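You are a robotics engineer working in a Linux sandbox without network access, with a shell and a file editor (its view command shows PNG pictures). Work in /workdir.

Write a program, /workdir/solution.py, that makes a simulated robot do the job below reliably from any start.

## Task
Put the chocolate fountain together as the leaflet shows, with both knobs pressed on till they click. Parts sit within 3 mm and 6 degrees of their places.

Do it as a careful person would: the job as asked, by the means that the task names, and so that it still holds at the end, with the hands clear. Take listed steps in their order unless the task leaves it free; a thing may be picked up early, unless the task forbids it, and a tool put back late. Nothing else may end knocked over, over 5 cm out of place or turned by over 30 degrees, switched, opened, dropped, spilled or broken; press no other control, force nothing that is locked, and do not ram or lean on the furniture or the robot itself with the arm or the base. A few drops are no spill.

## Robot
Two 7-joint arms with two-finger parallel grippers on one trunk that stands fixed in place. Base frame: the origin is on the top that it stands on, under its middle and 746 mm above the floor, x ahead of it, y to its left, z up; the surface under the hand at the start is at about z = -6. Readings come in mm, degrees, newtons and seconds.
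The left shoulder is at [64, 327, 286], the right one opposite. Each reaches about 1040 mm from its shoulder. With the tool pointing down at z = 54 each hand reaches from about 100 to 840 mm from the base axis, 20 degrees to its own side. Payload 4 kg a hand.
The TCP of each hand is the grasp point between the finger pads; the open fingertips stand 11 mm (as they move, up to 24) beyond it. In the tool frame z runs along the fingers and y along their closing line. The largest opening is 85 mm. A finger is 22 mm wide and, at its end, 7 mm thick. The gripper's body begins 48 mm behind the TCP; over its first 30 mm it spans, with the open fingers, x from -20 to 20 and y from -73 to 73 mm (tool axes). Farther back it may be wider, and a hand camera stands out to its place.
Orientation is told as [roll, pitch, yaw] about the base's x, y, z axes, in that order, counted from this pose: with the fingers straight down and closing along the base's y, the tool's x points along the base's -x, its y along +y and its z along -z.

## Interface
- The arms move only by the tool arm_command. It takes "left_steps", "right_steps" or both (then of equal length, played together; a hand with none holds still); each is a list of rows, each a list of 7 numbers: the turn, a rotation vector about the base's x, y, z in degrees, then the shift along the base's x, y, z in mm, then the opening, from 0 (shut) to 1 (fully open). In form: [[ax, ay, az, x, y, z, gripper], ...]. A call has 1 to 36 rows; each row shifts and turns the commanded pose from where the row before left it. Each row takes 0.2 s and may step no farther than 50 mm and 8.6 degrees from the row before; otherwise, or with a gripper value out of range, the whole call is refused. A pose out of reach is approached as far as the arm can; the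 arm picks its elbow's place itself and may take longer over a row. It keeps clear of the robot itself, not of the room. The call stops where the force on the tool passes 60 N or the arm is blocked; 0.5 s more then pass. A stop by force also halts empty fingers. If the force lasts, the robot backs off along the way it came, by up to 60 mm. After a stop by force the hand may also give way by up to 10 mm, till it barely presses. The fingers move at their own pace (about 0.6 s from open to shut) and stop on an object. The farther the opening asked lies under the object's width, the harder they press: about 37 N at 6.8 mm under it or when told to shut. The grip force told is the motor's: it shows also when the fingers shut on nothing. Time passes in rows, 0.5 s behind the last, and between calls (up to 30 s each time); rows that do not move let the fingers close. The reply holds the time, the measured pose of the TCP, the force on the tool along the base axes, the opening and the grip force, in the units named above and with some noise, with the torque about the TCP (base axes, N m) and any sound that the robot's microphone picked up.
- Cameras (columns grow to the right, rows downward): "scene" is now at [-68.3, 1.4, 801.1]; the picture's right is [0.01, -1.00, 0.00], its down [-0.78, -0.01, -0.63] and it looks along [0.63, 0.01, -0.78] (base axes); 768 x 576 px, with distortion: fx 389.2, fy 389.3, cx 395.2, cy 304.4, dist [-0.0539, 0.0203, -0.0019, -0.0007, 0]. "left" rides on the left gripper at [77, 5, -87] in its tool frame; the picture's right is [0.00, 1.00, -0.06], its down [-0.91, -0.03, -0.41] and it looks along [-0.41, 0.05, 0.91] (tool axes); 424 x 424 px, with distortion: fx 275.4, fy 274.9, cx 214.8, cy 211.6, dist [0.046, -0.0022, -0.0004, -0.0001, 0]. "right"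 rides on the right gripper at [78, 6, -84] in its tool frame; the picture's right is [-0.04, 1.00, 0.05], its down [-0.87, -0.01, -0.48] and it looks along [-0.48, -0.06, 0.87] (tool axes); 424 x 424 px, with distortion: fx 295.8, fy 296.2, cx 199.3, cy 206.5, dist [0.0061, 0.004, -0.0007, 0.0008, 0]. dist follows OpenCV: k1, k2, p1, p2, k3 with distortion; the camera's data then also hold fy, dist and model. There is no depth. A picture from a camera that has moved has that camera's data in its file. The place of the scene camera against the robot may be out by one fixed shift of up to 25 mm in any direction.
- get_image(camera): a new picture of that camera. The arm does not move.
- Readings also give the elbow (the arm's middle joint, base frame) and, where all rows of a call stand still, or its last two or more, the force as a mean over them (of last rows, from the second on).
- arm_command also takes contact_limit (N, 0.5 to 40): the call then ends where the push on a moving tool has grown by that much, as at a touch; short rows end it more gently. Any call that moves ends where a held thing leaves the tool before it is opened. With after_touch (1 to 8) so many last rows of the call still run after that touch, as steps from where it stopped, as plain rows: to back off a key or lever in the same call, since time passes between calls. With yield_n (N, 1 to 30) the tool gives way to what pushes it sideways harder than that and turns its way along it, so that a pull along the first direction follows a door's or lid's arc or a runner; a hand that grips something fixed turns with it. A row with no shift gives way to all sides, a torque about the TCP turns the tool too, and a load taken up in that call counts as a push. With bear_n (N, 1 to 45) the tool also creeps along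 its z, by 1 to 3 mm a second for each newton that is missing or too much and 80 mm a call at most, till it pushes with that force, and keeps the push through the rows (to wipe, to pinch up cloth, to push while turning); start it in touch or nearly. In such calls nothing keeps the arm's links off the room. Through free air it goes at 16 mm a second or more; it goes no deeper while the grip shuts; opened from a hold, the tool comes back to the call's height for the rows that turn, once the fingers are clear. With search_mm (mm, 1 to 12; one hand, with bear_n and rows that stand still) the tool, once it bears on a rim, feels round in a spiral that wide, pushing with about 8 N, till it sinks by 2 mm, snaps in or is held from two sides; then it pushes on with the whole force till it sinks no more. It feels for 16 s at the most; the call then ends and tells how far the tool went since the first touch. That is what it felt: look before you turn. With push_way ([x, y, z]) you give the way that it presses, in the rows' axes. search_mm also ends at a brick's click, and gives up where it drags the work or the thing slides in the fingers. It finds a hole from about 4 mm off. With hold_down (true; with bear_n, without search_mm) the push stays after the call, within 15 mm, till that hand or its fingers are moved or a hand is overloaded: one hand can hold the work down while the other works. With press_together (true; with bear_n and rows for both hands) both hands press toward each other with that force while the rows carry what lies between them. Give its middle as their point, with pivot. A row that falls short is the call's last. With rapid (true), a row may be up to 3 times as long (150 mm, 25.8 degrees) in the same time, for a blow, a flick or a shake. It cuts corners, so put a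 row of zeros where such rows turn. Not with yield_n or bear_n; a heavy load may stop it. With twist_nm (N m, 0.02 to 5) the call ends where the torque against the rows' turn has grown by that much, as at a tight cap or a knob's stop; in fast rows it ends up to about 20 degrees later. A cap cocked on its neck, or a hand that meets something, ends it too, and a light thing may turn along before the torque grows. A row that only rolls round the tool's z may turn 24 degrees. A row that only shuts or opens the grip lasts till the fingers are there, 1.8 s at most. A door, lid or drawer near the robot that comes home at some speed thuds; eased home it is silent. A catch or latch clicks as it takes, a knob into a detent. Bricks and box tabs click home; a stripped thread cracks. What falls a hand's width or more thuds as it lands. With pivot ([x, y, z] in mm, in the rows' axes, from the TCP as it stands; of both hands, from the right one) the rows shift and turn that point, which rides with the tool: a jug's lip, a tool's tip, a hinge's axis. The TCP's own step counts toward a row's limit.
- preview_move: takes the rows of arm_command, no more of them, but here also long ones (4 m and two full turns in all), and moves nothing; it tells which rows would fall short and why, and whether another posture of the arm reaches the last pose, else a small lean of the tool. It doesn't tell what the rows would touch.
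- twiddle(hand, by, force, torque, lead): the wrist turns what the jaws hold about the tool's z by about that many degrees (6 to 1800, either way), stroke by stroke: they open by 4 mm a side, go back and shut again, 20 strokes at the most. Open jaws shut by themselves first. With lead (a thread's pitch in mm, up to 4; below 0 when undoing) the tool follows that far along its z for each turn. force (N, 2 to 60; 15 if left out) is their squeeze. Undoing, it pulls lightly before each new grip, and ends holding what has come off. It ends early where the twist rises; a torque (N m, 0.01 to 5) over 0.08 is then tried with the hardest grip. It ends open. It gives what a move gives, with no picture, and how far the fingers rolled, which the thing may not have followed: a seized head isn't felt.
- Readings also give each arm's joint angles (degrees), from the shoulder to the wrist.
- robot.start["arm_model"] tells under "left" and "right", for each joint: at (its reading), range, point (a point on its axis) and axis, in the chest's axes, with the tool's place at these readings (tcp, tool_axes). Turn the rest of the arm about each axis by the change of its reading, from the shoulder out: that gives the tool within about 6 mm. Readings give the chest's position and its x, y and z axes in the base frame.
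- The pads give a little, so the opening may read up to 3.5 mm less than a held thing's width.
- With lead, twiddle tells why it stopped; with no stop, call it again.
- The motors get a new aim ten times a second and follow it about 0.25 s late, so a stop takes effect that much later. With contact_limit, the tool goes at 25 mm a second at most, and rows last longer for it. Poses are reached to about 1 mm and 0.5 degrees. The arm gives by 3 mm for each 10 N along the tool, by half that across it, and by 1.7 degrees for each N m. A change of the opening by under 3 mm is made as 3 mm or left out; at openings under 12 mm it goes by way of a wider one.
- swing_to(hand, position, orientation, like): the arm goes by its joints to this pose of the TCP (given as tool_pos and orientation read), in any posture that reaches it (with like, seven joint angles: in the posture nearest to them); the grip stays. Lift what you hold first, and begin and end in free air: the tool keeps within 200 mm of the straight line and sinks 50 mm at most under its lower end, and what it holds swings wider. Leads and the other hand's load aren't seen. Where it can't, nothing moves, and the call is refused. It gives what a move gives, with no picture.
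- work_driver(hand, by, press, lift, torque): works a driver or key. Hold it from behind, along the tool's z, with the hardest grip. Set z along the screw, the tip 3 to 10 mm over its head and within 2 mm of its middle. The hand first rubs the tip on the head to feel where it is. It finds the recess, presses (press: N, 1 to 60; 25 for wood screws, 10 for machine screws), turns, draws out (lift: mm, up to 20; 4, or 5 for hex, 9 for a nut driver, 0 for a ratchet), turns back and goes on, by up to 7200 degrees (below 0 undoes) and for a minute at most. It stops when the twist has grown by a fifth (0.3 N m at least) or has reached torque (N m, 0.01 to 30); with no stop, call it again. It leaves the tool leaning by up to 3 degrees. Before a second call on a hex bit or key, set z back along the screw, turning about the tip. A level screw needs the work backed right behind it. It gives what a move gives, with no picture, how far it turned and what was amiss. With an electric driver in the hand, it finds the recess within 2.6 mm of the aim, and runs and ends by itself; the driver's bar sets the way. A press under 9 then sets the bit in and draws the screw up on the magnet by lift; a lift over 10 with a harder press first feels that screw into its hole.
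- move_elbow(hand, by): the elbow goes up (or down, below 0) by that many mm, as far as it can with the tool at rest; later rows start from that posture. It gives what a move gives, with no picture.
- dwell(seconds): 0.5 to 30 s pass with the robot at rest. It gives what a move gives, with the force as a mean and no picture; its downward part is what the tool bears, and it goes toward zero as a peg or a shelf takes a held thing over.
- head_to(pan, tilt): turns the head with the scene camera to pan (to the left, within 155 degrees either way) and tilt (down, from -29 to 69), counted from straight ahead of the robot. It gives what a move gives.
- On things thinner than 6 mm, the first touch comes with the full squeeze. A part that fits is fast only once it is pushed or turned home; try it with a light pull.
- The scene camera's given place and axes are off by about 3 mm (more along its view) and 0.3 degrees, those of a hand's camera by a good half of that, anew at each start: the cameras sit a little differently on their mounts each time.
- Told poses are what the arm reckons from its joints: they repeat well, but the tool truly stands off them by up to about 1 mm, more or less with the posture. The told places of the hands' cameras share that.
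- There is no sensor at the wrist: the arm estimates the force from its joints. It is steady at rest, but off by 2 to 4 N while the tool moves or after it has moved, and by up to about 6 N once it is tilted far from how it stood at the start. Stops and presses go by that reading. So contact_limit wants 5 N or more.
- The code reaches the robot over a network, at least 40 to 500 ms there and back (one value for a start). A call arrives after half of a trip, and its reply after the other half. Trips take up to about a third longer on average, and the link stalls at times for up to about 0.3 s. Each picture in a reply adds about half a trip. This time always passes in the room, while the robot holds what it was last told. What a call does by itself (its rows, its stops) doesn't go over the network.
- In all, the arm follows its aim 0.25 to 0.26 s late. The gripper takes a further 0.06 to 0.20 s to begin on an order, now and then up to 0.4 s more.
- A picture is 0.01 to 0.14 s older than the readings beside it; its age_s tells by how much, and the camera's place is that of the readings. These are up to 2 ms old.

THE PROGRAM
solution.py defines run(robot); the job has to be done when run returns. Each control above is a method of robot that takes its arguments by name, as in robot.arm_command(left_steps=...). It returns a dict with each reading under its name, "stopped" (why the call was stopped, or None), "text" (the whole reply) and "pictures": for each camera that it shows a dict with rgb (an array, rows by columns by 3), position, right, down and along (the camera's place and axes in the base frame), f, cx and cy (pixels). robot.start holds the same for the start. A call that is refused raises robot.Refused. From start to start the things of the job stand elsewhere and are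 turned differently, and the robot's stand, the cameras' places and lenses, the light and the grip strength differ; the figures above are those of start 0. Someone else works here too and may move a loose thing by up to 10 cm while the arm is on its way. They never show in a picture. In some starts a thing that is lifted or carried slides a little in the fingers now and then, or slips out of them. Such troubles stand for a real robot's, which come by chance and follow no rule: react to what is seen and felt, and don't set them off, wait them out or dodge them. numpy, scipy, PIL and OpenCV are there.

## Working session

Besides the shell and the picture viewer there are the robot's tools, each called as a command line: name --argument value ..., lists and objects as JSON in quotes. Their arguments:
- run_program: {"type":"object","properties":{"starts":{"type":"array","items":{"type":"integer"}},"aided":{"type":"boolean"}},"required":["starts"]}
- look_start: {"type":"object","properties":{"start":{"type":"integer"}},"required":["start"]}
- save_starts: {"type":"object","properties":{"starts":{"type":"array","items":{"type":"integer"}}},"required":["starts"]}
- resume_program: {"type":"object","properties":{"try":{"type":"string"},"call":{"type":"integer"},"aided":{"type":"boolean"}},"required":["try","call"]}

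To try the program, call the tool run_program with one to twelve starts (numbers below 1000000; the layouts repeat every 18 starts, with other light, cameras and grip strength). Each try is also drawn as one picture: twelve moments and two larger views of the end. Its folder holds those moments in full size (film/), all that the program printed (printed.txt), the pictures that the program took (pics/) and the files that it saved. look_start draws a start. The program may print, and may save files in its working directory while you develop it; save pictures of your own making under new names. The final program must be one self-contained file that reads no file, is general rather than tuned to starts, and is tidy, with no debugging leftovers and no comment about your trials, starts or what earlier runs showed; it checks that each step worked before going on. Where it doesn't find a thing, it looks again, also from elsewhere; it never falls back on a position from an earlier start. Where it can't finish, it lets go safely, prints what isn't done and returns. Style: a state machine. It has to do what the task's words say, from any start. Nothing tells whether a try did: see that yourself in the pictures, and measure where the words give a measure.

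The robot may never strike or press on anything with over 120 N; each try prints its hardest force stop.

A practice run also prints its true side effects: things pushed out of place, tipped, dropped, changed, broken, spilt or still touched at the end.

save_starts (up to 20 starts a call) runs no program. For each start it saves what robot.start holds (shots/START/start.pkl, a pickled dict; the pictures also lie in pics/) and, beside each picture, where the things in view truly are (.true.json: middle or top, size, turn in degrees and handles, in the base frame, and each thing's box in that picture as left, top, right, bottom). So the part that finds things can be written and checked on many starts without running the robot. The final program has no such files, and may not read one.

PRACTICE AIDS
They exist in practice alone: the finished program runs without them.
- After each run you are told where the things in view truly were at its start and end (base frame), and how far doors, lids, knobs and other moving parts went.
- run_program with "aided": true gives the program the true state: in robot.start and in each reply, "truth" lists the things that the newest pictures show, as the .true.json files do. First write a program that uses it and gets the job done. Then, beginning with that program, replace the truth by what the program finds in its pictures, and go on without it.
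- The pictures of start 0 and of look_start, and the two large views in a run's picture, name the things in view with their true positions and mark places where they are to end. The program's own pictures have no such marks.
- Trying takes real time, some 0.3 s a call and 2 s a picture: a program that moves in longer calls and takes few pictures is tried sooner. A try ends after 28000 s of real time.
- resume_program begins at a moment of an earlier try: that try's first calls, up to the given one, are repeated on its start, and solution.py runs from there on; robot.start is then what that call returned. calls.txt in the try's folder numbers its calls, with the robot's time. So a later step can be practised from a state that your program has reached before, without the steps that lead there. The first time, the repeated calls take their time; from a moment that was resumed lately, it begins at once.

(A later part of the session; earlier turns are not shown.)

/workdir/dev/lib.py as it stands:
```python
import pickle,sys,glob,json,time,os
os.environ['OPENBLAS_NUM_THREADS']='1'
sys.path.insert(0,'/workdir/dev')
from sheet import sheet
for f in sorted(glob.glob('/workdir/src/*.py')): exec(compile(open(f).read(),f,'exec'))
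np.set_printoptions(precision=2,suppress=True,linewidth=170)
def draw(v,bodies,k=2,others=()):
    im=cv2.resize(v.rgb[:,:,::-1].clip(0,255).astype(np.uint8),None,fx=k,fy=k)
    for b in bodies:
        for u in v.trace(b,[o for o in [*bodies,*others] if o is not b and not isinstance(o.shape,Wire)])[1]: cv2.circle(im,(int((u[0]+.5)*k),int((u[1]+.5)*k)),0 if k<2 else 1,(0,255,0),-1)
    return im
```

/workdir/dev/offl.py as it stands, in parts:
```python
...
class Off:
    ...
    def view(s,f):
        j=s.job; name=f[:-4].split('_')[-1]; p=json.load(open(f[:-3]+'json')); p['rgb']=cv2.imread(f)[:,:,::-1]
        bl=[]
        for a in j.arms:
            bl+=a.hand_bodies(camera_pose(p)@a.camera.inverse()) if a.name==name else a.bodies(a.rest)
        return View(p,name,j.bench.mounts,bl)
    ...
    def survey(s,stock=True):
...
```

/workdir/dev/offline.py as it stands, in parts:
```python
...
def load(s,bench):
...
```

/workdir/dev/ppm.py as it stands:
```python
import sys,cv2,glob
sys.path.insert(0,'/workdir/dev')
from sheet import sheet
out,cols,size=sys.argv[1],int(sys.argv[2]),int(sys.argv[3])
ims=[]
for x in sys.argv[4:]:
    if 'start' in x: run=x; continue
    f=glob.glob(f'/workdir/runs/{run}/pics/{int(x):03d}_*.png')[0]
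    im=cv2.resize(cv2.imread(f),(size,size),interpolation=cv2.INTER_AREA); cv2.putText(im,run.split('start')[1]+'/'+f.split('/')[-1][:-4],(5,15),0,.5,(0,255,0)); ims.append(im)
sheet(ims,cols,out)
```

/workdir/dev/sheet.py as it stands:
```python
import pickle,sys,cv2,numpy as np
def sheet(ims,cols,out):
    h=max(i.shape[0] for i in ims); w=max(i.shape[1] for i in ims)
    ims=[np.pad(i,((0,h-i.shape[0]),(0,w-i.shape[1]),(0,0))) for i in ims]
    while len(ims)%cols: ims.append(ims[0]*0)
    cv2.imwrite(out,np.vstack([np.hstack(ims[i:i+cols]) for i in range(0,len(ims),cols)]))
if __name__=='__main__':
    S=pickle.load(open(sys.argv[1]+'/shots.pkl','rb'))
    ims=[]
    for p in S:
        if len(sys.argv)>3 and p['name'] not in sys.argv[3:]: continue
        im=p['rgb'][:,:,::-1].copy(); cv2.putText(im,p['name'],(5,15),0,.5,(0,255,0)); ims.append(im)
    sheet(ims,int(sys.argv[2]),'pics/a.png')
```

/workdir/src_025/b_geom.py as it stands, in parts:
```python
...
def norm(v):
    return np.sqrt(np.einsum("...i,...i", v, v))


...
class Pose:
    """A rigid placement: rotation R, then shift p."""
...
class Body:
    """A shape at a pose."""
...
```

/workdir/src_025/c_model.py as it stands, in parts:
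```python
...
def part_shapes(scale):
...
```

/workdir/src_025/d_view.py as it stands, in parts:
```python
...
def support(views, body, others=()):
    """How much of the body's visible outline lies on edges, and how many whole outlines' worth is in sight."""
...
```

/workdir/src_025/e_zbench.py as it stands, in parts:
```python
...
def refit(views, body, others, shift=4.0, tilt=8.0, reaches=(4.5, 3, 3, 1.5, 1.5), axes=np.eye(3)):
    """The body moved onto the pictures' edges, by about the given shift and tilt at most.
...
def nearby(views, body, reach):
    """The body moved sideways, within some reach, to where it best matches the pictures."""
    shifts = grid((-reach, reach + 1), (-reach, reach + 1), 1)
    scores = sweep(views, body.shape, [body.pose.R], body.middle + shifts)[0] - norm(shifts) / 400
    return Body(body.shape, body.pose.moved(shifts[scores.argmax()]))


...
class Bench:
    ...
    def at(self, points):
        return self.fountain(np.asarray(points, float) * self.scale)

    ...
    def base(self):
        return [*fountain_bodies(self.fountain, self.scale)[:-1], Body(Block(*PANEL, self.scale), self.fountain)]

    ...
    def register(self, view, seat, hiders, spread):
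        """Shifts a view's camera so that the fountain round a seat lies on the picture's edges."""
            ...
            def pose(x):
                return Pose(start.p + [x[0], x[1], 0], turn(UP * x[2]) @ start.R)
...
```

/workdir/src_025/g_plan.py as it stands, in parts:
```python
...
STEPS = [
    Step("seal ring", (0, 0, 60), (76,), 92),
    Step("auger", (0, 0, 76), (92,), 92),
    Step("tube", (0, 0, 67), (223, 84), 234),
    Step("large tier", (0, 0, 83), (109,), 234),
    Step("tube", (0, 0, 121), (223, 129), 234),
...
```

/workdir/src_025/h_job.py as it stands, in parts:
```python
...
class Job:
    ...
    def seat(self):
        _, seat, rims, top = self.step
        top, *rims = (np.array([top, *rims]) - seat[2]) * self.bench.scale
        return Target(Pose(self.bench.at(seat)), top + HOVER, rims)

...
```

```bash
cd /workdir; ls runs | sed 's/_.*//' | uniq -c | tr '\n' ';'; echo; cat dev/ring.py; echo ------; cat dev/ring2.py; echo ------; cat dev/ringonly.py; ls runs/041* 2>/dev/null | head; grep -h -B1 -A14 '"seal ring"' shots/141/pics/000_scene.true.json | head -60; python3 -c "
import json
for t in json.load(open('/workdir/shots/141/pics/000_scene.true.json')):
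    print(t)
" | cut -c1-300
```

```text
      1 002;      1 004;      1 005;      1 006;      2 007;      8 008;      8 009;      2 010;     10 011;      2 012;     12 013;      3 014;     10 015;      6 016;      6 017;      1 018;     12 019;      1 020;     12 021;      6 022;      1 023;      1 024;      1 027;      3 028;      4 029;      6 030;      4 031;      9 032;      1 034;      8 035;      4 036;      4 037;     10 038;      1 040;      6 042;
import pickle,glob,numpy as np,sys
for d in sorted(glob.glob('/workdir/runs/'+sys.argv[1])):
    st,R=pickle.load(open(d+'/rec.pkl','rb')); SS=pickle.load(open(d+'/snap.pkl','rb')); S=SS[max(SS)]; p,Rm=S['fountain']; s=S['scale']
    last=None; out=[]; cen=[]; ser=[]
    for i,(k,a,r) in enumerate(R):
        if isinstance(r,dict):
            Z=SS[min([n for n in SS if n>i] or [max(SS)])]
            for t in r.get('truth') or []:
                o=np.array(t['centre'])-p
                if np.hypot(*o[:2])<5 and t['name']!='seal ring' and Z['state']=='grasp': cen.append(o[:2])
                if t['name']=='seal ring' and np.hypot(*o[:2])<8 and o[2]<68*s:
                    if last is None or np.linalg.norm(o[:2]-last)>1.1: ser.append((i+1,11-Z['todo'],Z['state'][0],o[:2])); last=o[:2]
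                    end=o[:2]
    c=np.mean(cen,axis=0) if cen else np.zeros(2)
    print(d[-2:],c.round(1),' '.join(f"| {i} s{n}{z} {(o-c).round(1)}" for i,n,z,o in ser),'END',np.hypot(*(end-c)).round(1))
------
import pickle,glob,numpy as np,sys
from scipy.spatial.transform import Rotation
for d in sorted(glob.glob('/workdir/runs/'+sys.argv[1])):
    st,R=pickle.load(open(d+'/rec.pkl','rb')); SS=pickle.load(open(d+'/snap.pkl','rb')); S=SS[max(SS)]; p,Rm=S['fountain']; s=S['scale']
    b=[t for k,a,r in R if isinstance(r,dict) for t in r.get('truth') or [] if 'base' in t['name']][-1]
    ax=p[:2]
    v=[i for i in SS if SS[i]['state']=='verify' and SS[i]['todo']==11]
    if not v: continue
    i=max(v); r=[x[2] for x in R[:i] if isinstance(x[2],dict) and 'left_orientation' in x[2]][-1]; arm=SS[i]['arm']; T=Rotation.from_euler('xyz',r[arm+'_orientation'],degrees=True).as_matrix()@np.diag([-1,1,-1])
    out=[]
    for n,(k,a,r) in enumerate(R):
        if isinstance(r,dict) and i-9<n<i-2:
            for t in r.get('truth') or []:
                if 'ring' in t['name']:
                    c=np.mean([t['centre']]+t['corners'],axis=0); c=np.array(t['centre']); o=np.r_[c[:2]-ax,0]; out.append(f"[{r[arm+'_gripper_width']-46*s:.1f} {r[arm+'_finger_force']:.0f}N]({o@T[:,0]:.1f},{o@T[:,1]:.1f},{c[2]-p[2]-63.25*s:.0f})")
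    print(d[-3:],round(s,2),(ax-p[:2]).round(1),' '.join(out))
------

_adv=Job.advance
def _a(self):
    _adv(self); return self.report
Job.advance=_agrep: shots/141/pics/000_scene.true.json: No such file or directory
Traceback (most recent call last):
  File "<string>", line 3, in <module>
    for t in json.load(open('/workdir/shots/141/pics/000_scene.true.json')):
                       ~~~~^^^^^^^^^^^^^^^^^^^^^^^^^^^^^^^^^^^^^^^^^^^^^^^
FileNotFoundError: [Errno 2] No such file or directory: '/workdir/shots/141/pics/000_scene.true.json'
```

```bash
cd /workdir && ls runs/042_start141/pics | grep png | sed -n 16,45p | tr '\n' ' '; cat > dev/ringall.py <<'E'
import pickle,glob,numpy as np,os
np.set_printoptions(precision=1,suppress=True,linewidth=200)
for d in sorted(glob.glob('/workdir/runs/*')):
    if not os.path.exists(d+'/snap.pkl'): continue
    st,R=pickle.load(open(d+'/rec.pkl','rb'))
    if not st.get('truth'): continue
    S=pickle.load(open(d+'/snap.pkl','rb'))
    if not S: continue
    S=S[max(S)]; p,Rm=S['fountain']; s=S['scale']; out=[]
    for i,(k,a,r) in enumerate(R):
        if isinstance(r,dict):
            for t in r.get('truth') or []:
                if t['name']=='seal ring':
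                    o=np.array(t['centre'])-p-Rm@np.array((0,0,63.25))*s
                    if np.linalg.norm(o)<8 and (not out or np.linalg.norm(out[-1][1]-o)>0.3): out.append((i,o,t.get('size')))
    print(d[14:],'%.3f'%s,' '.join(f'[{i}]{o}{z}' for i,o,z in out))
E
python3 dev/ringall.py
```

```text
054_right.png 058_right.png 061_right.png 065_left.png 068_left.png 070_left.png 083_left.png 084_right.png 088_left.png 089_right.png 102_left.png 103_right.png 111_left.png 114_left.png 116_left.png 125_left.png 126_right.png 129_left.png 130_right.png 140_left.png 141_right.png 146_left.png 149_left.png 152_left.png 161_left.png 162_right.png 165_left.png 166_right.png 171_left.png 172_right.png 012_start43 0.978 [72][ 0.8 -0.5  1.9]None [73][ 0.8 -1.5  0.9]None [74][ 0.8  1.5 -0.1]None
012_start54 0.974 [73][ 0.4 -0.9  0.1]None [77][-0.6 -0.9  0.1]None [78][ 0.4 -0.9  0.1]None [140][1.4 1.1 0.1]None
013_start55 0.972 [82][ 0.5 -0.9  7.5]None [83][ 0.5 -1.9  0.5]None [85][-0.5  2.1  0.5]None [165][-2.5  1.1  0.5]None [191][-3.5  0.1  0.5]None [192][-3.5  1.1  0.5]None [193][-2.5  2.1  0.5]None [230][-3.5  1.1  0.5]None
013_start56 0.992 [73][ 2.  -0.4  1.3]None [75][1.  1.6 1.3]None [154][-1.   0.6  1.3]None [155][-1.   1.6  1.3]None [156][-1.   0.6  1.3]None [157][-1.   1.6  1.3]None [298][0.  0.6 1.3]None [299][-1.   1.6  1.3]None [300][-1.   0.6  1.3]None
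013_start57 0.954 [80][ 0.5 -1.   5.4]None [82][ 0.5 -2.   1.4]None [83][ 0.5 -2.   0.4]None [84][-1.5 -1.   0.4]None [165][-0.5 -1.   0.4]None [166][-1.5 -1.   0.4]None
013_start58 0.994 [93][-0.6 -2.   4.8]None [95][-0.6 -3.   0.8]None [97][-2.6 -3.  -0.2]None [172][-4.6 -1.  -0.2]None [203][-4.6 -2.  -0.2]None [204][-3.6 -2.  -0.2]None [237][-4.6 -3.  -0.2]None [240][-3.6 -2.  -0.2]None
013_start59 0.927 [73][-1.8  1.7  4.1]None [75][-0.8  1.7  1.1]None [77][1.2 2.7 0.1]None [175][1.2 1.7 0.1]None [293][1.2 2.7 0.1]None [298][1.2 1.7 0.1]None
013_start60 0.931 [69][ 0.8 -1.9  7.3]None [70][ 0.8 -1.9  6.3]None [71][ 0.8 -1.9  1.3]None [72][-0.2 -1.9  1.3]None [73][-2.2 -0.9  0.3]None [74][-1.2 -0.9  0.3]None [140][-2.2  0.1  0.3]None [155][-1.2 -0.9  0.3]None [264][-2.2 -0.9  0.3]None [265][-1.2 -0.9  0.3]None
013_start61 0.977 [74][ 0.4  0.5 -0.1]None [76][ 1.4 -1.5 -0.1]None
013_start62 0.961 [85][-1.1 -0.8  2.4]None [86][-0.1 -0.8  2.4]None [87][-0.1  0.2  0.4]None [167][-1.1  1.2  0.4]None [199][-2.1 -0.8  0.4]None [200][-1.1 -0.8  0.4]None [268][-1.1  0.2  0.4]None
013_start63 0.984 [74][-0.1 -1.1  1.3]None [75][-0.1 -1.1  0.3]None [76][-2.1 -1.1  0.3]None [145][-1.1 -2.1  0.3]None
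013_start64 0.958 [85][-0.2 -0.4  0.3]None [87][1.8 1.6 0.3]None [168][0.8 1.6 0.3]None [644][1.8 1.6 0.3]None
013_start65 0.946 [80][-0.2 -2.   2.5]None [81][-0.2 -2.   1.5]None [82][ 1.8 -0.   0.5]None [156][ 2.8 -0.   0.5]None [516][ 2.8 -1.   0.5]None [530][ 2.8 -0.   0.5]None
013_start66 0.943 [85][-0.4 -1.1  1.2]None [86][-0.4 -1.1  0.2]None [87][-1.4 -2.1  0.2]None [152][-1.4 -1.1  0.2]None [153][-2.4 -1.1  0.2]None
014_start55 0.972 
014_start59 0.928 
014_start64 0.959 
015_start58 0.993 [77][ 2.  -0.2  1.1]None [79][2.  0.8 0.1]None [164][2.  1.8 0.1]None [195][2.  0.8 0.1]None
015_start59 0.927 [74][-1.8  1.6  4.2]None [76][-1.8  1.6  1.2]None [77][-0.8  1.6  1.2]None [78][1.2 1.6 0.2]None
015_start60 0.930 [80][-0.3 -0.   0.9]None [82][-2.3 -1.   0.9]None [156][-2.3 -0.   0.9]None [191][-2.3 -1.   0.9]None [232][-1.3 -1.   0.9]None [233][-2.3 -1.   0.9]None [237][-1.3 -1.   0.9]None [238][-2.3 -1.   0.9]None [308][-1.3 -1.   0.9]None [310][-2.3 -1.   0.9]None [311][-1.3 -1.   0.9]None [313][-2.3 -1.   0.9]None [315][-1.3 -1.   0.9]None [316][-2.3 -1.   0.9]None [318][-1.3 -1.   0.9]None [320][-2.3 -1.   0.9]None [322][-1.3 -1.   0.9]None [324][-2.3 -1.   0.9]None [328][-1.3 -1.   0.9]None [329][-2.3 -1.   0.9]None [330][-1.3 -1.   0.9]None [331][-2.3 -1.   0.9]None [334][-1.3 -1.   0.9]None [335][-2.3 -1.   0.9]None [337][-1.3 -1.   0.9]None [338][-2.3 -1.   0.9]None [339][-1.3 -1.   0.9]None [340][-2.3 -1.   0.9]None [341][-1.3 -1.   0.9]None [343][-2.3 -1.   0.9]None [344][-1.3 -1.   0.9]None [345][-2.3 -1.   0.9]None [346][-1.3 -1.   0.9]None [350][-2.3 -1.   0.9]None [449][-1.3 -1.   0.9]None
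015_start66 0.942 [84][-0.3 -0.1  0.7]None [86][-1.3 -2.1  0.7]None [208][-2.3 -0.1  0.7]None [238][-2.3  1.9  0.7]None
015_start67 0.934 [64][-0.7 -0.8  6.9]None [65][ 0.3 -1.8  6.9]None [66][ 0.3 -1.8  0.9]None [67][ 0.3 -1.8 -0.1]None [68][-0.7  1.2 -0.1]None [183][-3.7  0.2 -0.1]None [226][-1.7  1.2 -0.1]None
015_start68 0.957 [115][0.6 0.5 5.8]None [116][0.6 0.5 4.8]None [117][1.6 2.5 1.8]None [208][-2.4  1.5  1.8]None [209][-1.4  0.5  1.8]None
015_start69 0.993 [78][ 0.  -1.4  1.7]None [80][1.  0.6 1.7]None [149][1.  1.6 1.7]None
015_start70 0.930 [79][-0.2 -1.3  6. ]None [81][-0.2 -1.3  1. ]None [83][-1.2  0.7  0. ]None [160][-2.2  0.7  0. ]None [162][1.8 1.7 0. ]None
015_start71 0.936 [77][0.6 0.5 2.1]None [78][0.6 0.5 1.1]None [79][-2.4  0.5  0.1]None [157][-1.4  1.5  0.1]None [193][-2.4  1.5  0.1]None [194][-1.4  1.5  0.1]None
015_start72 0.974 [84][-0.5  1.8  4. ]None [86][0.5 0.8 0. ]None [163][0.5 1.8 0. ]None [194][0.5 2.8 0. ]None
016_start73 0.970 [82][-0.8  0.9  1.1]None [83][0.2 0.9 1.1]None [84][ 1.2 -0.1  1.1]None [159][ 2.2 -0.1  1.1]None [160][ 1.2 -0.1  1.1]None [189][0.2 1.9 1.1]None [190][1.2 1.9 1.1]None [191][0.2 1.9 1.1]None [192][0.2 2.9 1.1]None [193][-0.8  1.9  1.1]None [235][0.2 2.9 1.1]None
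016_start74 0.992 [108][ 0.1 -1.1  0.6]None [110][2.1 0.9 0.6]None [225][3.1 0.9 0.6]None [228][ 3.1 -0.1  0.6]None [253][3.1 0.9 0.6]None
016_start75 0.956 [82][-0.5 -1.3  1.8]None [83][ 0.5 -2.3  1.8]None [84][-0.5  0.7  0.8]None [185][-1.5  0.7  0.8]None
016_start76 0.994 [76][ 0.8 -0.8  0.2]None [78][-2.2 -0.8  0.2]None [79][-1.2 -0.8  0.2]None [177][-1.2  0.2  0.2]None [179][-2.2  0.2  0.2]None [180][-2.2  1.2  0.2]None [231][-1.2  2.2  0.2]None [235][-0.2  2.2  0.2]None
016_start77 0.924 [75][0.7 0.6 1.1]None [76][0.7 0.6 0.1]None [77][-1.3 -1.4  0.1]None [154][ 2.7 -0.4  0.1]None [155][2.7 1.6 0.1]None [156][2.7 0.6 0.1]None [185][ 2.7 -0.4  0.1]None [186][0.7 1.6 0.1]None
016_start78 0.928 [82][0.9 0.3 0.4]None [84][-1.1  1.3  0.4]None [245][-1.1  0.3  0.4]None [279][-0.1 -2.7  0.4]None [280][ 0.9 -1.7  0.4]None
017_start79 0.978 [157][2.2 0.6 1.1]None [158][2.2 0.6 0.1]None [159][-0.8  1.6 -0.9]None [299][-0.8  0.6 -0.9]None [301][-1.8  0.6 -0.9]None
017_start80 0.963 [81][ 0.  -0.7  0.7]None [83][1.  2.3 0.7]None [140][-1.  -0.7  0.7]None [375][ 0.  -1.7  0.7]None
017_start81 0.984 [76][0.1 0.4 7.8]None [78][ 0.1 -0.6  0.8]None [80][-1.9  0.4 -0.2]None [164][-0.9  0.4 -0.2]None [191][-0.9  1.4 -0.2]None
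017_start82 0.961 [82][-1.1 -1.   0.4]None [83][-1.1 -1.  -0.6]None [84][ 0.9  1.  -0.6]None [156][ 0.9  0.  -0.6]None [174][-0.1  0.  -0.6]None [175][ 0.9  0.  -0.6]None
017_start83 0.947 [69][-0.4  0.6  0.5]None [163][-1.4  1.6  0.5]None
017_start84 0.943 [67][-0.2 -1.   5.2]None [68][-0.2 -1.   4.2]None [69][-0.2 -1.   1.2]None [70][-0.2  0.   0.2]None [71][1.8 2.  0.2]None [123][0.8 2.  0.2]None [174][2.8 0.  0.2]None
018_start82 0.961 [0][ 2.1 -0.7 -0.6]None
019_start85 0.932 [73][ 1.3 -1.   1.7]None [74][ 1.3 -1.   0.7]None [75][ 0.3 -3.   0.7]None
019_start86 0.959 [125][-0.4  0.7  0.6]None [130][0.6 0.7 0.6]None [131][-0.4  0.7  0.6]None [231][1.6 0.7 0.6]None [232][0.6 0.7 0.6]None [233][0.6 1.7 0.6]None [237][-0.4  1.7  0.6]None [238][0.6 0.7 0.6]None [240][0.6 1.7 0.6]None [241][0.6 0.7 0.6]None [242][-0.4  1.7  0.6]None [243][0.6 1.7 0.6]None [244][1.6 0.7 0.6]None [245][-0.4  1.7  0.6]None [249][0.6 1.7 0.6]None [251][-0.4  1.7  0.6]None [252][0.6 1.7 0.6]None [255][-0.4  1.7  0.6]None [256][0.6 1.7 0.6]None [257][-0.4  1.7  0.6]None [259][0.6 1.7 0.6]None [260][-0.4  1.7  0.6]None [261][1.6 0.7 0.6]None [264][-0.4  1.7  0.6]None [265][1.6 0.7 0.6]None
019_start87 0.995 [80][-0.7 -0.6  0.2]None [82][-1.7 -1.6  0.2]None [152][-2.7  0.4  0.2]None
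019_start88 0.930 [71][ 0.3 -0.8  4.3]None [73][-0.7 -0.8  1.3]None [74][-0.7 -1.8  1.3]None [75][-2.7  0.2  0.3]None [150][-1.7  0.2  0.3]None [151][-2.7  0.2  0.3]None [152][-1.7  1.2  0.3]None
019_start89 0.936 [79][1.5 0.4 1. ]None [80][1.5 0.4 0. ]None [81][-1.5  0.4  0. ]None [473][-2.5  1.4  0. ]None
019_start90 0.975 [74][-1.3 -0.1  5.4]None [76][-1.3 -0.1  0.4]None [77][-1.3 -0.1 -0.6]None [78][-0.3  2.9 -0.6]None [183][ 0.7  2.9 -0.6]None [185][ 0.7  1.9 -0.6]None [186][ 1.7  1.9 -0.6]None [221][ 0.7  1.9 -0.6]None [223][ 1.7  1.9 -0.6]None
019_start91 0.970 [77][ 0.8 -0.8  0.2]None [79][0.8 2.2 0.2]None [150][1.8 1.2 0.2]None
019_start92 0.993 [77][0.4 0.3 0.6]None [79][ 1.4 -0.7  0.6]None [152][0.4 2.3 0.6]None [153][-0.6  2.3  0.6]None [179][1.4 0.3 0.6]None
019_start93 0.955 [76][-0.3 -0.   0.9]None [77][-0.3 -1.   0.9]None [78][-1.3  2.   0.9]None
019_start94 0.996 [87][ 0.3 -1.   1. ]None [88][ 0.3 -2.   0. ]None [89][1.3 1.  0. ]None [159][2.3 0.  0. ]None [189][1.3 0.  0. ]None [224][2.3 0.  0. ]None [227][ 2.3 -1.   0. ]None [228][2.3 0.  0. ]None
019_start95 0.922 [123][ 0.8 -0.6  1.4]None [124][ 1.8 -0.6  0.4]None [125][-1.2 -1.6 -0.6]None [195][-1.2 -0.6 -0.6]None [270][-1.2 -1.6 -0.6]None
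019_start96 0.930 [70][ 1.8 -1.3  4.8]None [72][ 1.8 -1.3  0.8]None [73][ 1.8 -2.3  0.8]None [74][-0.2 -1.3 -0.2]None [186][-0.2 -0.3 -0.2]None [190][-1.2 -0.3 -0.2]None [227][-1.2 -1.3 -0.2]None [228][-0.2 -1.3 -0.2]None
020_start95 0.922 [0][-1.2 -1.6 -0.6]None
027_start113 0.925 [83][ 0.9 -0.4  1.1]None [84][ 1.9 -0.4  0.1]None [85][-1.1 -1.4  0.1]None [158][-1.1 -0.4  0.1]None [226][-0.1 -1.4  0.1]None [229][ 1.9 -2.4  0.1]None [230][ 0.9 -2.4  0.1]None
028_start109 0.971 
028_start112 0.994 
028_start113 0.925 
029_start85 0.932 [69][ 0.4 -1.9  7.6]None [71][ 0.4 -0.9  1.6]None [72][ 0.4 -1.9  0.6]None [73][1.4 3.1 1.6]None [74][0.4 1.1 0.6]None [75][ 0.4 -2.9  0.6]None
029_start87 0.994 [77][ 0.2 -0.6  7.3]None [78][-0.8  0.4  0.3]None [79][-0.8 -0.6  0.3]None [80][ 0.2 -0.6  0.3]None [82][1.2 1.4 0.3]None
029_start88 0.931 [69][-0.8 -0.7  1.2]None [70][ 0.2 -0.7  0.2]None [71][0.2 0.3 0.2]None [72][ 0.2 -0.7  0.2]None [73][-1.8  0.3  0.2]None
029_start90 0.973 [77][-0.5  0.1 -0.6]None [79][ 0.5 -2.9 -0.6]None [80][-0.5 -0.9 -0.6]None [81][-0.5  0.1 -0.6]None
030_start85 0.932 [69][ 2.3 -2.   5.7]None [70][ 2.3 -2.   6.7]None [71][ 1.3 -2.   1.7]None [73][1.3 2.  0.7]None [74][ 1.3 -0.   0.7]None [75][ 0.3 -3.   0.7]None
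030_start87 0.994 [79][-1.6 -0.5  0.5]None [80][-0.6 -0.5  0.5]None [83][-1.6 -1.5  0.5]None
030_start88 0.931 [66][0.2 0.1 1.2]None [67][0.2 0.1 0.2]None [68][0.2 0.1 1.2]None [69][-0.8  0.1  0.2]None [70][-1.8  0.1  0.2]None
030_start90 0.972 [73][-0.5  2.  -0.9]None [77][-0.5  1.  -0.9]None [78][-1.5  2.   1.1]None [79][-0.5  1.  -0.9]None
030_start91 0.972 [79][ 1.8 -1.   4.3]None [81][ 1.8 -1.   1.3]None [82][ 1.8 -2.   0.3]None [83][1.8 3.  1.3]None [84][1.8 2.  0.3]None [85][-0.2 -2.   0.3]None
030_start93 0.955 [76][-0.4 -0.9  5.1]None [78][-0.4  0.1  2.1]None [79][-0.4  0.1  1.1]None [80][ 0.6 -2.9  2.1]None [81][ 0.6 -1.9  1.1]None [82][-1.4  2.1  1.1]None
031_start85 0.933 [71][ 1.2 -1.   1.2]None [72][ 1.2 -1.   0.2]None [73][ 0.2 -3.   0.2]None
031_start87 0.994 [82][-0.7 -0.7  0. ]None [84][1.3 1.3 0. ]None [86][-1.7 -1.7  0. ]None
031_start91 0.971 [77][ 1.8 -0.8  0.4]None [79][0.8 2.2 0.4]None [80][0.8 1.2 0.4]None
031_start93 0.954 [77][-1.2 -0.2  0.9]None [78][-0.2 -0.2  0.9]None [79][-1.2  1.8  0.9]None
035_start100 0.961 [71][-0.7  0.1 -0.8]None
035_start102 0.944 [80][1.  1.9 1.1]None [82][0.  0.9 1.1]None
035_start104 0.959 
035_start108 0.974 [69][ 0.3  0.3 -0.3]None [75][ 1.3  0.3 -0.3]None
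035_start110 0.992 [77][-1.4  0.6  0.5]None [81][-5.4  2.6  4.5]None [82][ 1.6 -0.4  0.5]None
035_start122 0.958 [80][ 0.1 -0.8  0.4]None [82][1.1 0.2 0.4]None
035_start98 0.961 [119][1.3 0.1 2.5]None [120][1.3 0.1 1.5]None [121][1.3 2.1 1.5]None
035_start99 0.985 [77][ 1.  -1.   0.5]None [79][2.  2.  0.5]None [80][2.  1.  0.5]None
036_start100 0.962 [84][ 1.5 -1.9  0.4]None [85][ 1.5 -1.9 -0.6]None [86][ 0.5  1.1 -0.6]None
036_start105 0.991 [72][ 0.4 -0.1  0.8]None [73][ 0.4 -1.1  0.8]None [74][-1.6 -2.1  0.8]None
036_start97 0.978 [98][-0.7 -0.4  0.2]None [100][-0.7  1.6  0.2]None
036_start99 0.985 [95][ 2.  -0.1  5.4]None [97][ 2.  -1.1  1.4]None [99][-0.  -2.1  0.4]None
037_start100 0.961 [85][-0.5 -0.9  0.6]None [86][-0.5 -0.9 -0.4]None [87][-2.5 -1.9 -0.4]None [88][-1.5 -1.9 -0.4]None [185][-2.5 -0.9 -0.4]None [238][-1.5 -2.9 -0.4]None
037_start105 0.992 [78][ 0.4 -1.2  0.8]None [80][-1.6 -2.2  0.8]None [176][-2.6 -0.2  0.8]None
037_start97 0.978 [100][-0.9  0.5  1. ]None [101][-0.9 -0.5 -0. ]None [102][-0.9  1.5 -0. ]None [267][ 1.1  0.5 -0. ]None [268][ 0.1  2.5 -0. ]None [270][ 1.1  0.5 -0. ]None [526][ 1.1  1.5 -0. ]None
037_start99 0.985 [97][0.  0.  1.4]None [98][0.  0.  0.4]None [99][ 1.  -2.   0.4]None [272][ 2.  -2.   0.4]None
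```

```bash
cd /workdir && python3 dev/ppm.py /tmp/s141.png 4 424 042_start141 83 88 89 102 103 125 126 140 141 165 171 172; python3 dev/ring.py '019*'; python3 dev/ring.py '01[3567]*' | awk '{print $1, $2, $3, $4, $NF}' | tr '\n' ';'; python3 dev/ring2.py '019*';  python3 dev/ring2.py '0[23][901]*'
```

```text
85 [ 0.5 -0.2] | 74 s0v [ 0.8 -0.8] | 76 s0v [-0.2 -2.8] END 2.8
86 [-0.6 -0.6] | 126 s0v [0.2 1.3] | 232 s3v [2.2 1.3] | 234 s3v [1.2 2.3] | 245 s4g [2.2 1.3] | 246 s4g [0.2 2.3] | 262 s4a [2.2 1.3] | 265 s4v [0.2 2.3] | 266 s4v [2.2 1.3] END 2.5
87 [ 0.3 -0. ] | 81 s0v [-1.  -0.6] | 83 s0v [-2.  -1.6] | 153 s2v [-3.   0.4] END 3.1
88 [0.3 0.4] | 72 s0v [-0.  -1.2] | 75 s0v [-1.  -2.2] | 76 s0v [-3.  -0.2] | 153 s2v [-2.   0.8] END 2.2
89 [ 0.6 -0.1] | 80 s0v [0.9 0.5] | 82 s0v [-2.1  0.5] | 474 s9v [-3.1  1.5] END 3.5
90 [-0.   0.3] | 77 s0v [-1.3 -0.4] | 79 s0v [-0.3  2.6] | 186 s3v [0.7 1.6] END 2.3
91 [ 0.2 -0. ] | 78 s0v [ 0.5 -0.8] | 80 s0v [0.5 2.2] | 151 s2v [1.5 1.2] END 2.0
92 [-0.6 -0.7] | 78 s0v [1. 1.] | 80 s0v [ 2. -0.] | 153 s2v [1. 3.] | 180 s3v [2. 1.] END 2.2
93 [0.4 0.1] | 77 s0v [-0.7 -0.1] | 79 s0v [-1.7  1.9] END 2.5
94 [-0.3 -0.2] | 88 s0v [ 0.6 -0.8] | 90 s0v [1.6 1.2] | 160 s2v [2.6 0.2] END 2.6
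95 [0.6 0.1] | 124 s0v [ 0.2 -0.6] | 126 s0v [-1.8 -1.6] END 2.4
96 [ 1.5 -0.5] | 73 s0v [ 0.2 -0.8] | 75 s0v [-1.8 -0.8] | 191 s3v [-2.8  0.2] | 229 s4v [-1.8 -0.8] END 1.9
55 [-0.9 -0. ] 2.9;56 [ 1.2 -0.5] 2.5;57 [0.2 0.1] | 2.0;58 [-1.9 -2.5] | 1.8;59 [0.2 0.1] | 1.9;60 [0.4 0.3] | 2.0;61 [0.7 0.4] | 2.1;62 [ 0.3 -0.1] 1.4;63 [ 0.1 -0.2] 2.3;64 [ 0.1 -0.2] 2.5;65 [ 0.2 -0.5] 2.7;66 [-0.3 -1. ] 2.1;58 [ 0.9 -0.6] 1.7;59 [0.2 0.3] | 1.6;60 [0.1 0.2] | 1.9;66 [ 0.3 -0.2] 3.2;67 [-0.6 -0.4] | 2.0;68 [0.6 0.3] | 2.0;69 [-0.9 -0.2] | 2.6;70 [0.6 0. ] 2.1;71 [-0.2 -0.4] | 2.3;72 [ 0.4 -0. 2.8;73 [-0.1 -0.2] | 3.1;74 [ 0.3 -0.2] 3.0;75 [-0.3 -1.2] | 2.3;76 [ 0.6 -0.1] 2.5;77 [0.4 0.2] | 1.4;78 [0.7 0.1] | 1.8;79 [ 0.4 -0.8] 2.6;80 [-0.1 0.8] | 2.5;81 [0.8 0.2] | 2.0;82 [-1.5 0.7] | 2.5;83 [ 0.3 -0.4] 2.6;84 [ 0.9 -0.3] 1.9;t85 0.93 [0. 0.] [-3.6 0N](1.5,0.8,10) [-3.6 0N](1.5,0.8,2) [-3.6 0N](1.5,0.8,1) [42.4 0N](0.8,2.9,1) [42.4 0N](0.8,2.9,1) [42.4 0N](0.8,2.9,1)
t86 0.96 [0. 0.] [-4.2 0N](0.7,0.0,1) [-4.2 0N](0.7,0.0,1) [-4.2 1N](0.3,0.9,1) [40.9 0N](0.7,0.0,1) [40.9 0N](0.7,0.0,1) [40.9 0N](0.7,0.0,1)
t87 1.0 [0. 0.] [-3.4 0N](-0.0,0.9,8) [-3.4 0N](-0.0,0.9,0) [-3.4 1N](-0.0,0.9,0) [39.4 0N](0.1,2.4,0) [39.4 0N](0.1,2.4,0) [39.4 0N](0.1,2.4,0)
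t88 0.93 [0. 0.] [-3.5 0N](0.8,-0.3,4) [-3.5 0N](0.8,0.7,1) [-3.5 1N](1.8,0.7,1) [42.4 0N](-0.2,2.7,0) [42.4 0N](-0.2,2.7,0) [42.4 0N](-0.2,2.7,0)
t89 0.94 [0. 0.] [-3.9 0N](0.7,1.4,9) [-3.9 0N](0.7,1.4,1) [-3.9 0N](0.7,1.4,0) [42.0 0N](0.1,-1.5,0) [42.0 0N](0.1,-1.5,0) [42.0 0N](0.1,-1.5,0)
t90 0.97 [0. 0.] [-3.9 0N](-1.2,-0.3,5) [-3.9 0N](-1.2,-0.3,0) [-3.9 0N](-1.2,-0.3,-1) [40.0 0N](0.6,-2.8,-1) [40.0 0N](0.6,-2.8,-1) [40.0 0N](0.6,-2.8,-1)
t91 0.97 [0. 0.] [-4.1 0N](1.0,0.5,9) [-4.1 0N](1.0,0.5,0) [-4.1 0N](1.0,0.5,0) [40.7 0N](-0.0,-2.3,0) [40.7 0N](-0.0,-2.3,0) [40.7 0N](-0.0,-2.3,0)
t92 0.99 [0. 0.] [-4.1 0N](0.3,-0.6,10) [-4.1 0N](0.3,0.4,1) [-4.1 0N](0.3,0.4,1) [39.1 0N](-0.7,1.4,1) [39.1 0N](-0.7,1.4,1) [39.1 0N](-0.7,1.4,1)
t93 0.96 [0. 0.] [-4.3 0N](-0.3,-0.1,10) [-4.3 0N](-0.3,-0.1,1) [-4.3 0N](-0.6,0.8,1) [41.2 0N](-0.5,-2.3,1) [41.2 0N](-0.5,-2.3,1) [41.2 0N](-0.5,-2.3,1)
t94 1.0 [0. 0.] [-3.3 0N](1.7,1.0,10) [-3.3 0N](0.9,0.4,1) [-3.3 0N](1.7,1.0,0) [39.3 0N](0.0,-1.7,0) [39.3 0N](0.0,-1.7,0) [39.3 0N](0.0,-1.7,0)
t95 0.92 [0. 0.] [-4.6 0N](0.3,-0.9,8) [-4.6 0N](1.0,-0.1,1) [-4.6 0N](1.8,-0.8,0) [42.6 0N](0.1,2.0,-1) [42.6 0N](0.1,2.0,-1) [42.6 0N](0.1,2.0,-1)
t96 0.93 [0. 0.] [-4.0 0N](2.1,-0.6,5) [-4.0 0N](2.1,-0.6,1) [-4.0 0N](2.9,0.1,1) [42.4 0N](0.9,1.0,-0) [42.4 0N](0.9,1.0,-0) [42.4 0N](0.9,1.0,-0)Traceback (most recent call last):
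  File "/workdir/dev/ring2.py", line 4, in <module>
    st,R=pickle.load(open(d+'/rec.pkl','rb')); SS=pickle.load(open(d+'/snap.pkl','rb')); S=SS[max(SS)]; p,Rm=S['fountain']; s=S['scale']
                     ~~~~^^^^^^^^^^^^^^^^^^^
FileNotFoundError: [Errno 2] No such file or directory: '/workdir/runs/021_start100/rec.pkl'
```

View /tmp/s141.png

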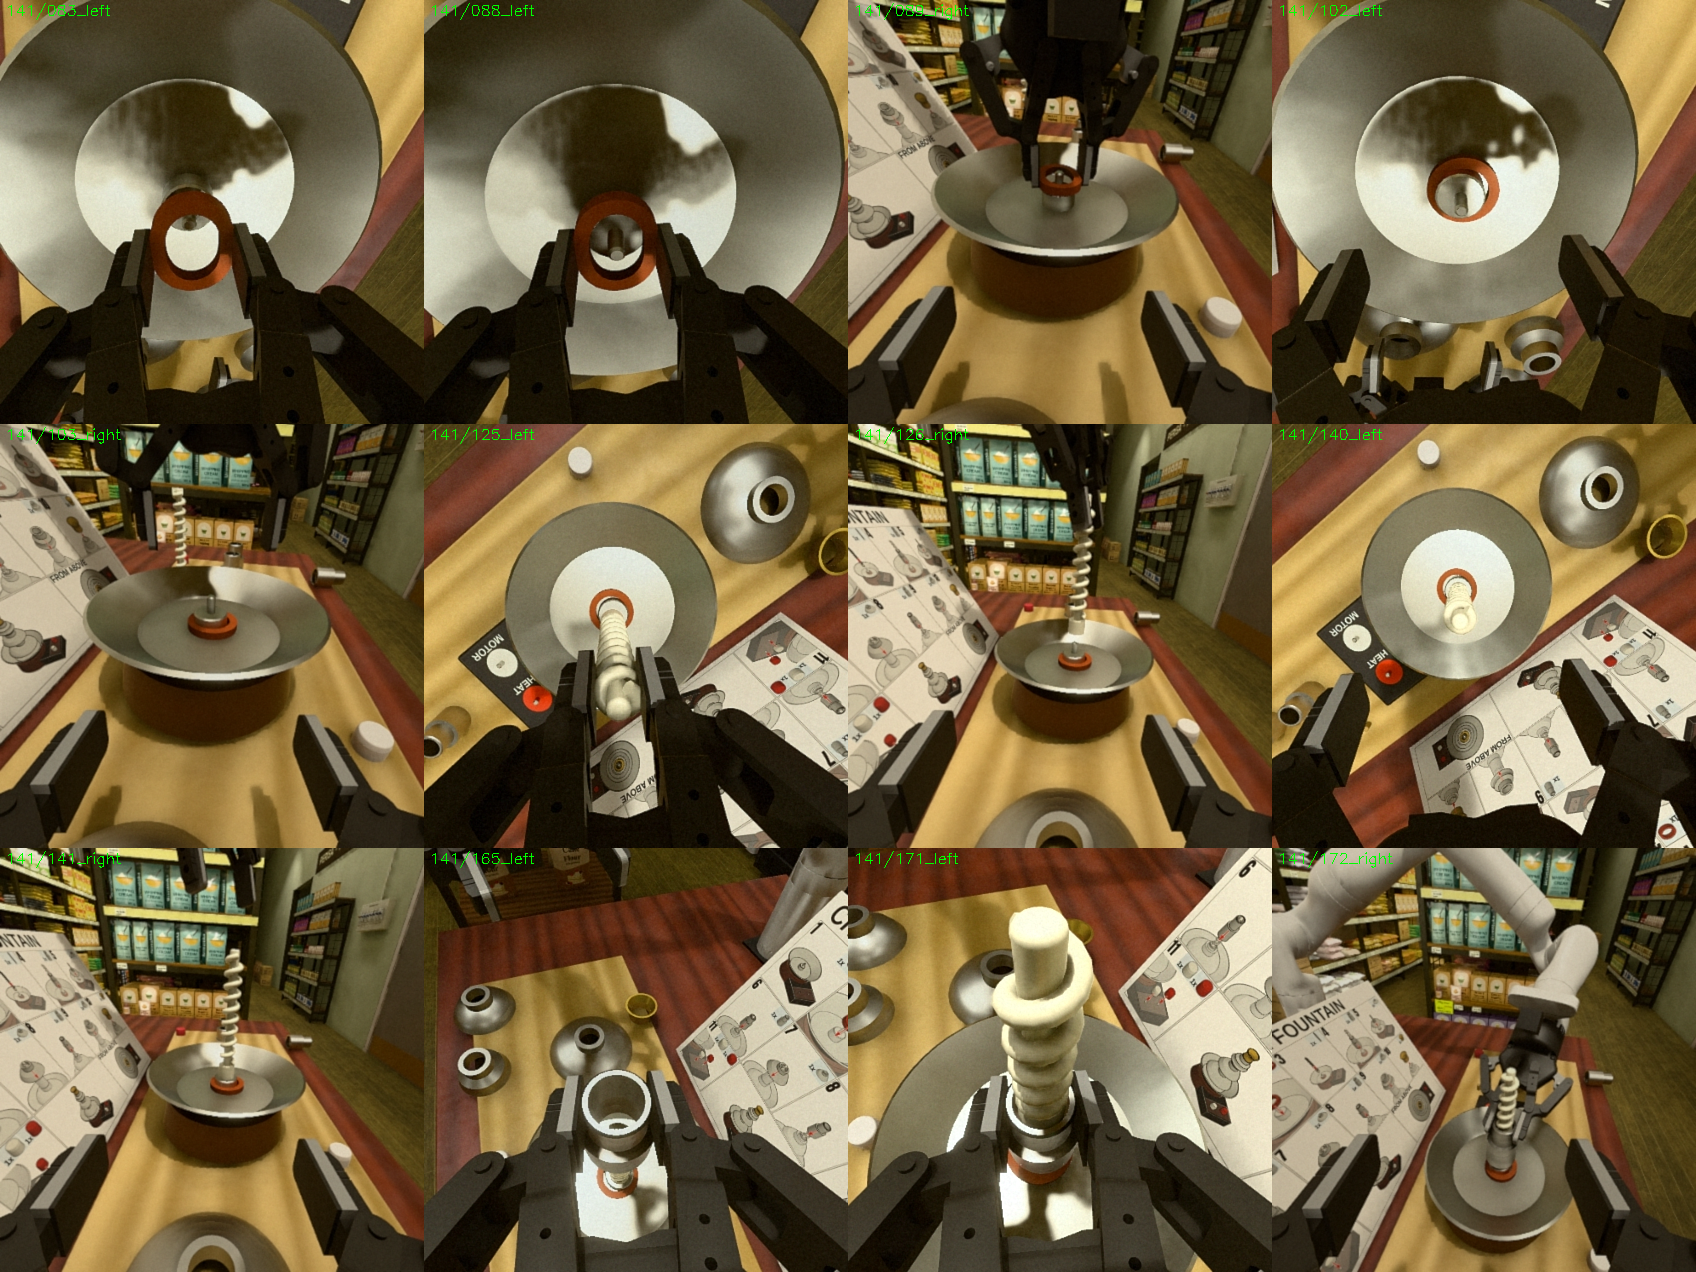

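save_starts --starts '[140,141,142,143,144,145]'

```text
shots/140: start.pkl, pics/000_scene.true.json, pics/000_right.true.json, pics/000_left.true.json
shots/141: start.pkl, pics/000_scene.true.json, pics/000_right.true.json, pics/000_left.true.json
shots/142: start.pkl, pics/000_scene.true.json, pics/000_right.true.json, pics/000_left.true.json
shots/143: start.pkl, pics/000_scene.true.json, pics/000_right.true.json, pics/000_left.true.json
shots/144: start.pkl, pics/000_scene.true.json, pics/000_right.true.json, pics/000_left.true.json
shots/145: start.pkl, pics/000_scene.true.json, pics/000_right.true.json, pics/000_left.true.json
```

```bash
cd /workdir && python3 -c "
import json
d=json.load(open('/workdir/shots/141/pics/000_scene.true.json'))
for t in (d if isinstance(d,list) else d.get('things',d.values())):
    if 'base' in str(t) or 'ring' in str(t) or 'board' in str(t): print(t)
" | cut -c1-600
cat > dev/ringpic.py <<'E'
exec(open('/workdir/dev/offl.py').read())
for run in sys.argv[1:]:
    o=Off(run); o.survey(False); b=o.job.bench; sh=part_shapes(b.scale); seat=Pose(b.at(STEPS[0].seat))
    num=lambda f:int(os.path.basename(f)[:3]); F=o.files[15:]
    pairs=[(a,c) for a,c in zip(F,F[1:]) if num(c)==num(a)+1][:11]; out=[]
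    for a,c in pairs[2:]:
        V=[o.view(a),o.view(c)]; ring=Body(sh['seal ring'],seat)
        for v in V: b.register(v,seat.p,[ring],(1.5,1.5,1))
        r=refit(V,nearby(V,ring,3),b.base(),(2,2,.3),.3,(3,1.5,1.5))
        m=support(V,r,b.base())[0]
        if m>.3: out.append('%d:%s=%.1f'%(num(a),(r.pose.p-seat.p)[:2].round(1),norm((r.pose.p-seat.p)[:2])))
    print(run,b.fountain.p,'%.3f'%b.scale,' '.join(out),flush=True)
E
python3 dev/ringpic.py 042_start14{0,1,2,3,4,5} 038_start12{4,5,6,7,8,9}
```

```text
{'name': 'seal ring', 'centre': [688.0, 214.0, 12.0], 'corners': [[677.0, 232.0, 9.0], [671.0, 201.0, 9.0], [702.0, 197.0, 9.0], [707.0, 223.0, 9.0]], 'top_z': 15.0, 'box': [304, 257, 321, 270]}
{'name': 'chocolate fountain base', 'centre': [564.0, -11.0, 54.0], 'size': [279.0, 200.0, 91.0], 'yaw': 83.0, 'tilt': 0, 'foot_top_z': [9.0, 100.0], 'box': [333, 249, 450, 326]}
{'name': 'fountain work board', 'centre': [580.0, -40.0, 10.0], 'size': [835.0, 298.0, 30.0], 'yaw': 83.0, 'tilt': 0, 'foot_top_z': [-5.0, 24.0], 'box': [232, 243, 575, 363]}
042_start140 [509.37 -64.95   4.48] 0.958 145:[ 0.6 -1.8]=1.9 170:[ 0.7 -1.8]=2.0 174:[ 0.7 -1.9]=2.0 185:[ 0.7 -1.8]=1.9 211:[ 0.4 -1.7]=1.8 215:[ 0.4 -1.9]=2.0 221:[ 0.8 -1.6]=1.8 232:[ 0.6 -1.9]=2.0
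042_start141 [559.83 -47.36   8.59] 0.993 102:[2.1 0.1]=2.1 125:[2.4 0.1]=2.4 129:[2.4 0.1]=2.4 140:[2.2 0.3]=2.3 161:[1.7 0.6]=1.8 165:[2.2 0.5]=2.3 171:[2.3 0.6]=2.4 182:[3.  0.5]=3.1
042_start142 [ 597.51 -107.38   11.1 ] 0.932 108:[0.4 2. ]=2.0 134:[0.3 1.9]=1.9 138:[0.3 1.9]=1.9 149:[0.2 1.9]=1.9 174:[-0.1  1.6]=1.6 178:[-0.1  1.6]=1.6 185:[-0.3  1.4]=1.5 195:[-1.5  1.2]=1.9
042_start143 [ 584.04 -120.35    4.13] 0.939 102:[-1.9  0.5]=2.0 130:[-1.6  0.5]=1.6 134:[-1.6  0.4]=1.6 145:[-1.6  0.4]=1.7 168:[-1.8  0.5]=1.8 172:[-1.9  0.6]=1.9 178:[-2.2  0.6]=2.3 189:[-1.5  1.1]=1.9 207:[-1.6  1. ]=1.9
042_start144 [511.7    5.42   7.6 ] 0.974 107:[ 1.6 -1.5]=2.2 129:[ 1.8 -1.6]=2.4 133:[ 1.8 -1.7]=2.4 144:[ 1.8 -1.6]=2.4 169:[ 1.3 -1.1]=1.7 173:[ 1.3 -0.9]=1.6 180:[ 1.  -1.4]=1.7 191:[ 1.8 -1.3]=2.2 210:[ 1.8 -1.4]=2.3
042_start145 [ 544.9  -143.17    4.76] 0.971 101:[ 1.6 -1.2]=2.0 125:[ 1.6 -1.6]=2.3 129:[ 1.7 -1.7]=2.4 140:[ 1.6 -1.7]=2.3 159:[1.4 0.2]=1.4 163:[ 1.5 -0.2]=1.5 181:[ 2.  -0.9]=2.2 201:[ 1.9 -1.4]=2.3
038_start124 [ 596.94 -109.32   11.24] 0.932 107:[1.4 1.6]=2.1 133:[1.6 1.5]=2.2 137:[1.6 1.5]=2.1 148:[1.5 1.5]=2.2 166:[1.1 1.6]=1.9 171:[0.9 1.9]=2.1 177:[ 2.4 -0.5]=2.4
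038_start125 [ 583.93 -121.44    4.61] 0.940 112:[-1.9  0.7]=2.0 136:[-1.8  0.4]=1.9 141:[-1.8  0.5]=1.9 177:[-1.8  1.5]=2.3 181:[-1.8  1.3]=2.2 187:[-2.2  0.9]=2.4 198:[-3.4 -0.7]=3.5 223:[-1.4  0.7]=1.5
038_start126 [512.5    4.93   6.77] 0.975 100:[-1.5 -0.6]=1.6 120:[-1.7 -0.6]=1.8 124:[-1.6 -0.6]=1.7 135:[-1.7 -0.4]=1.7 156:[-1.4 -0.5]=1.5 161:[-1.4 -0.2]=1.4 167:[-1.4 -0.1]=1.4 178:[-1.4  1.8]=2.3 201:[-1.2  0.4]=1.3
038_start127 [ 544.84 -142.99    4.88] 0.970 106:[ 1.  -1.8]=2.1 130:[ 1.  -1.8]=2.0 134:[ 1.  -1.8]=2.1 145:[ 0.9 -1.8]=2.0 164:[ 0.7 -1.4]=1.5 168:[ 0.5 -1.2]=1.3 175:[ 0.7 -1.6]=1.7 186:[ 1.1 -1.9]=2.2
038_start128 [529.81 -25.22   5.79] 0.993 103:[ 0.2 -2.2]=2.2 122:[-0.  -2.1]=2.1 126:[-0.  -2.1]=2.1 137:[-0. -2.]=2.0 159:[ 0.1 -2.2]=2.2 163:[ 0.2 -2. ]=2.0 170:[ 0.3 -1.7]=1.7 180:[ 0.7 -2.2]=2.3
038_start129 [510.23 -16.76   8.03] 0.954 117:[-1.2 -1.4]=1.9 144:[-1.  -1.5]=1.7 148:[-1.  -1.5]=1.8 159:[-1.  -1.4]=1.7 186:[-1.2 -1.4]=1.8 190:[-1.  -1.3]=1.6 197:[-0.9 -1.2]=1.5 208:[-1.  -1.7]=1.9
```

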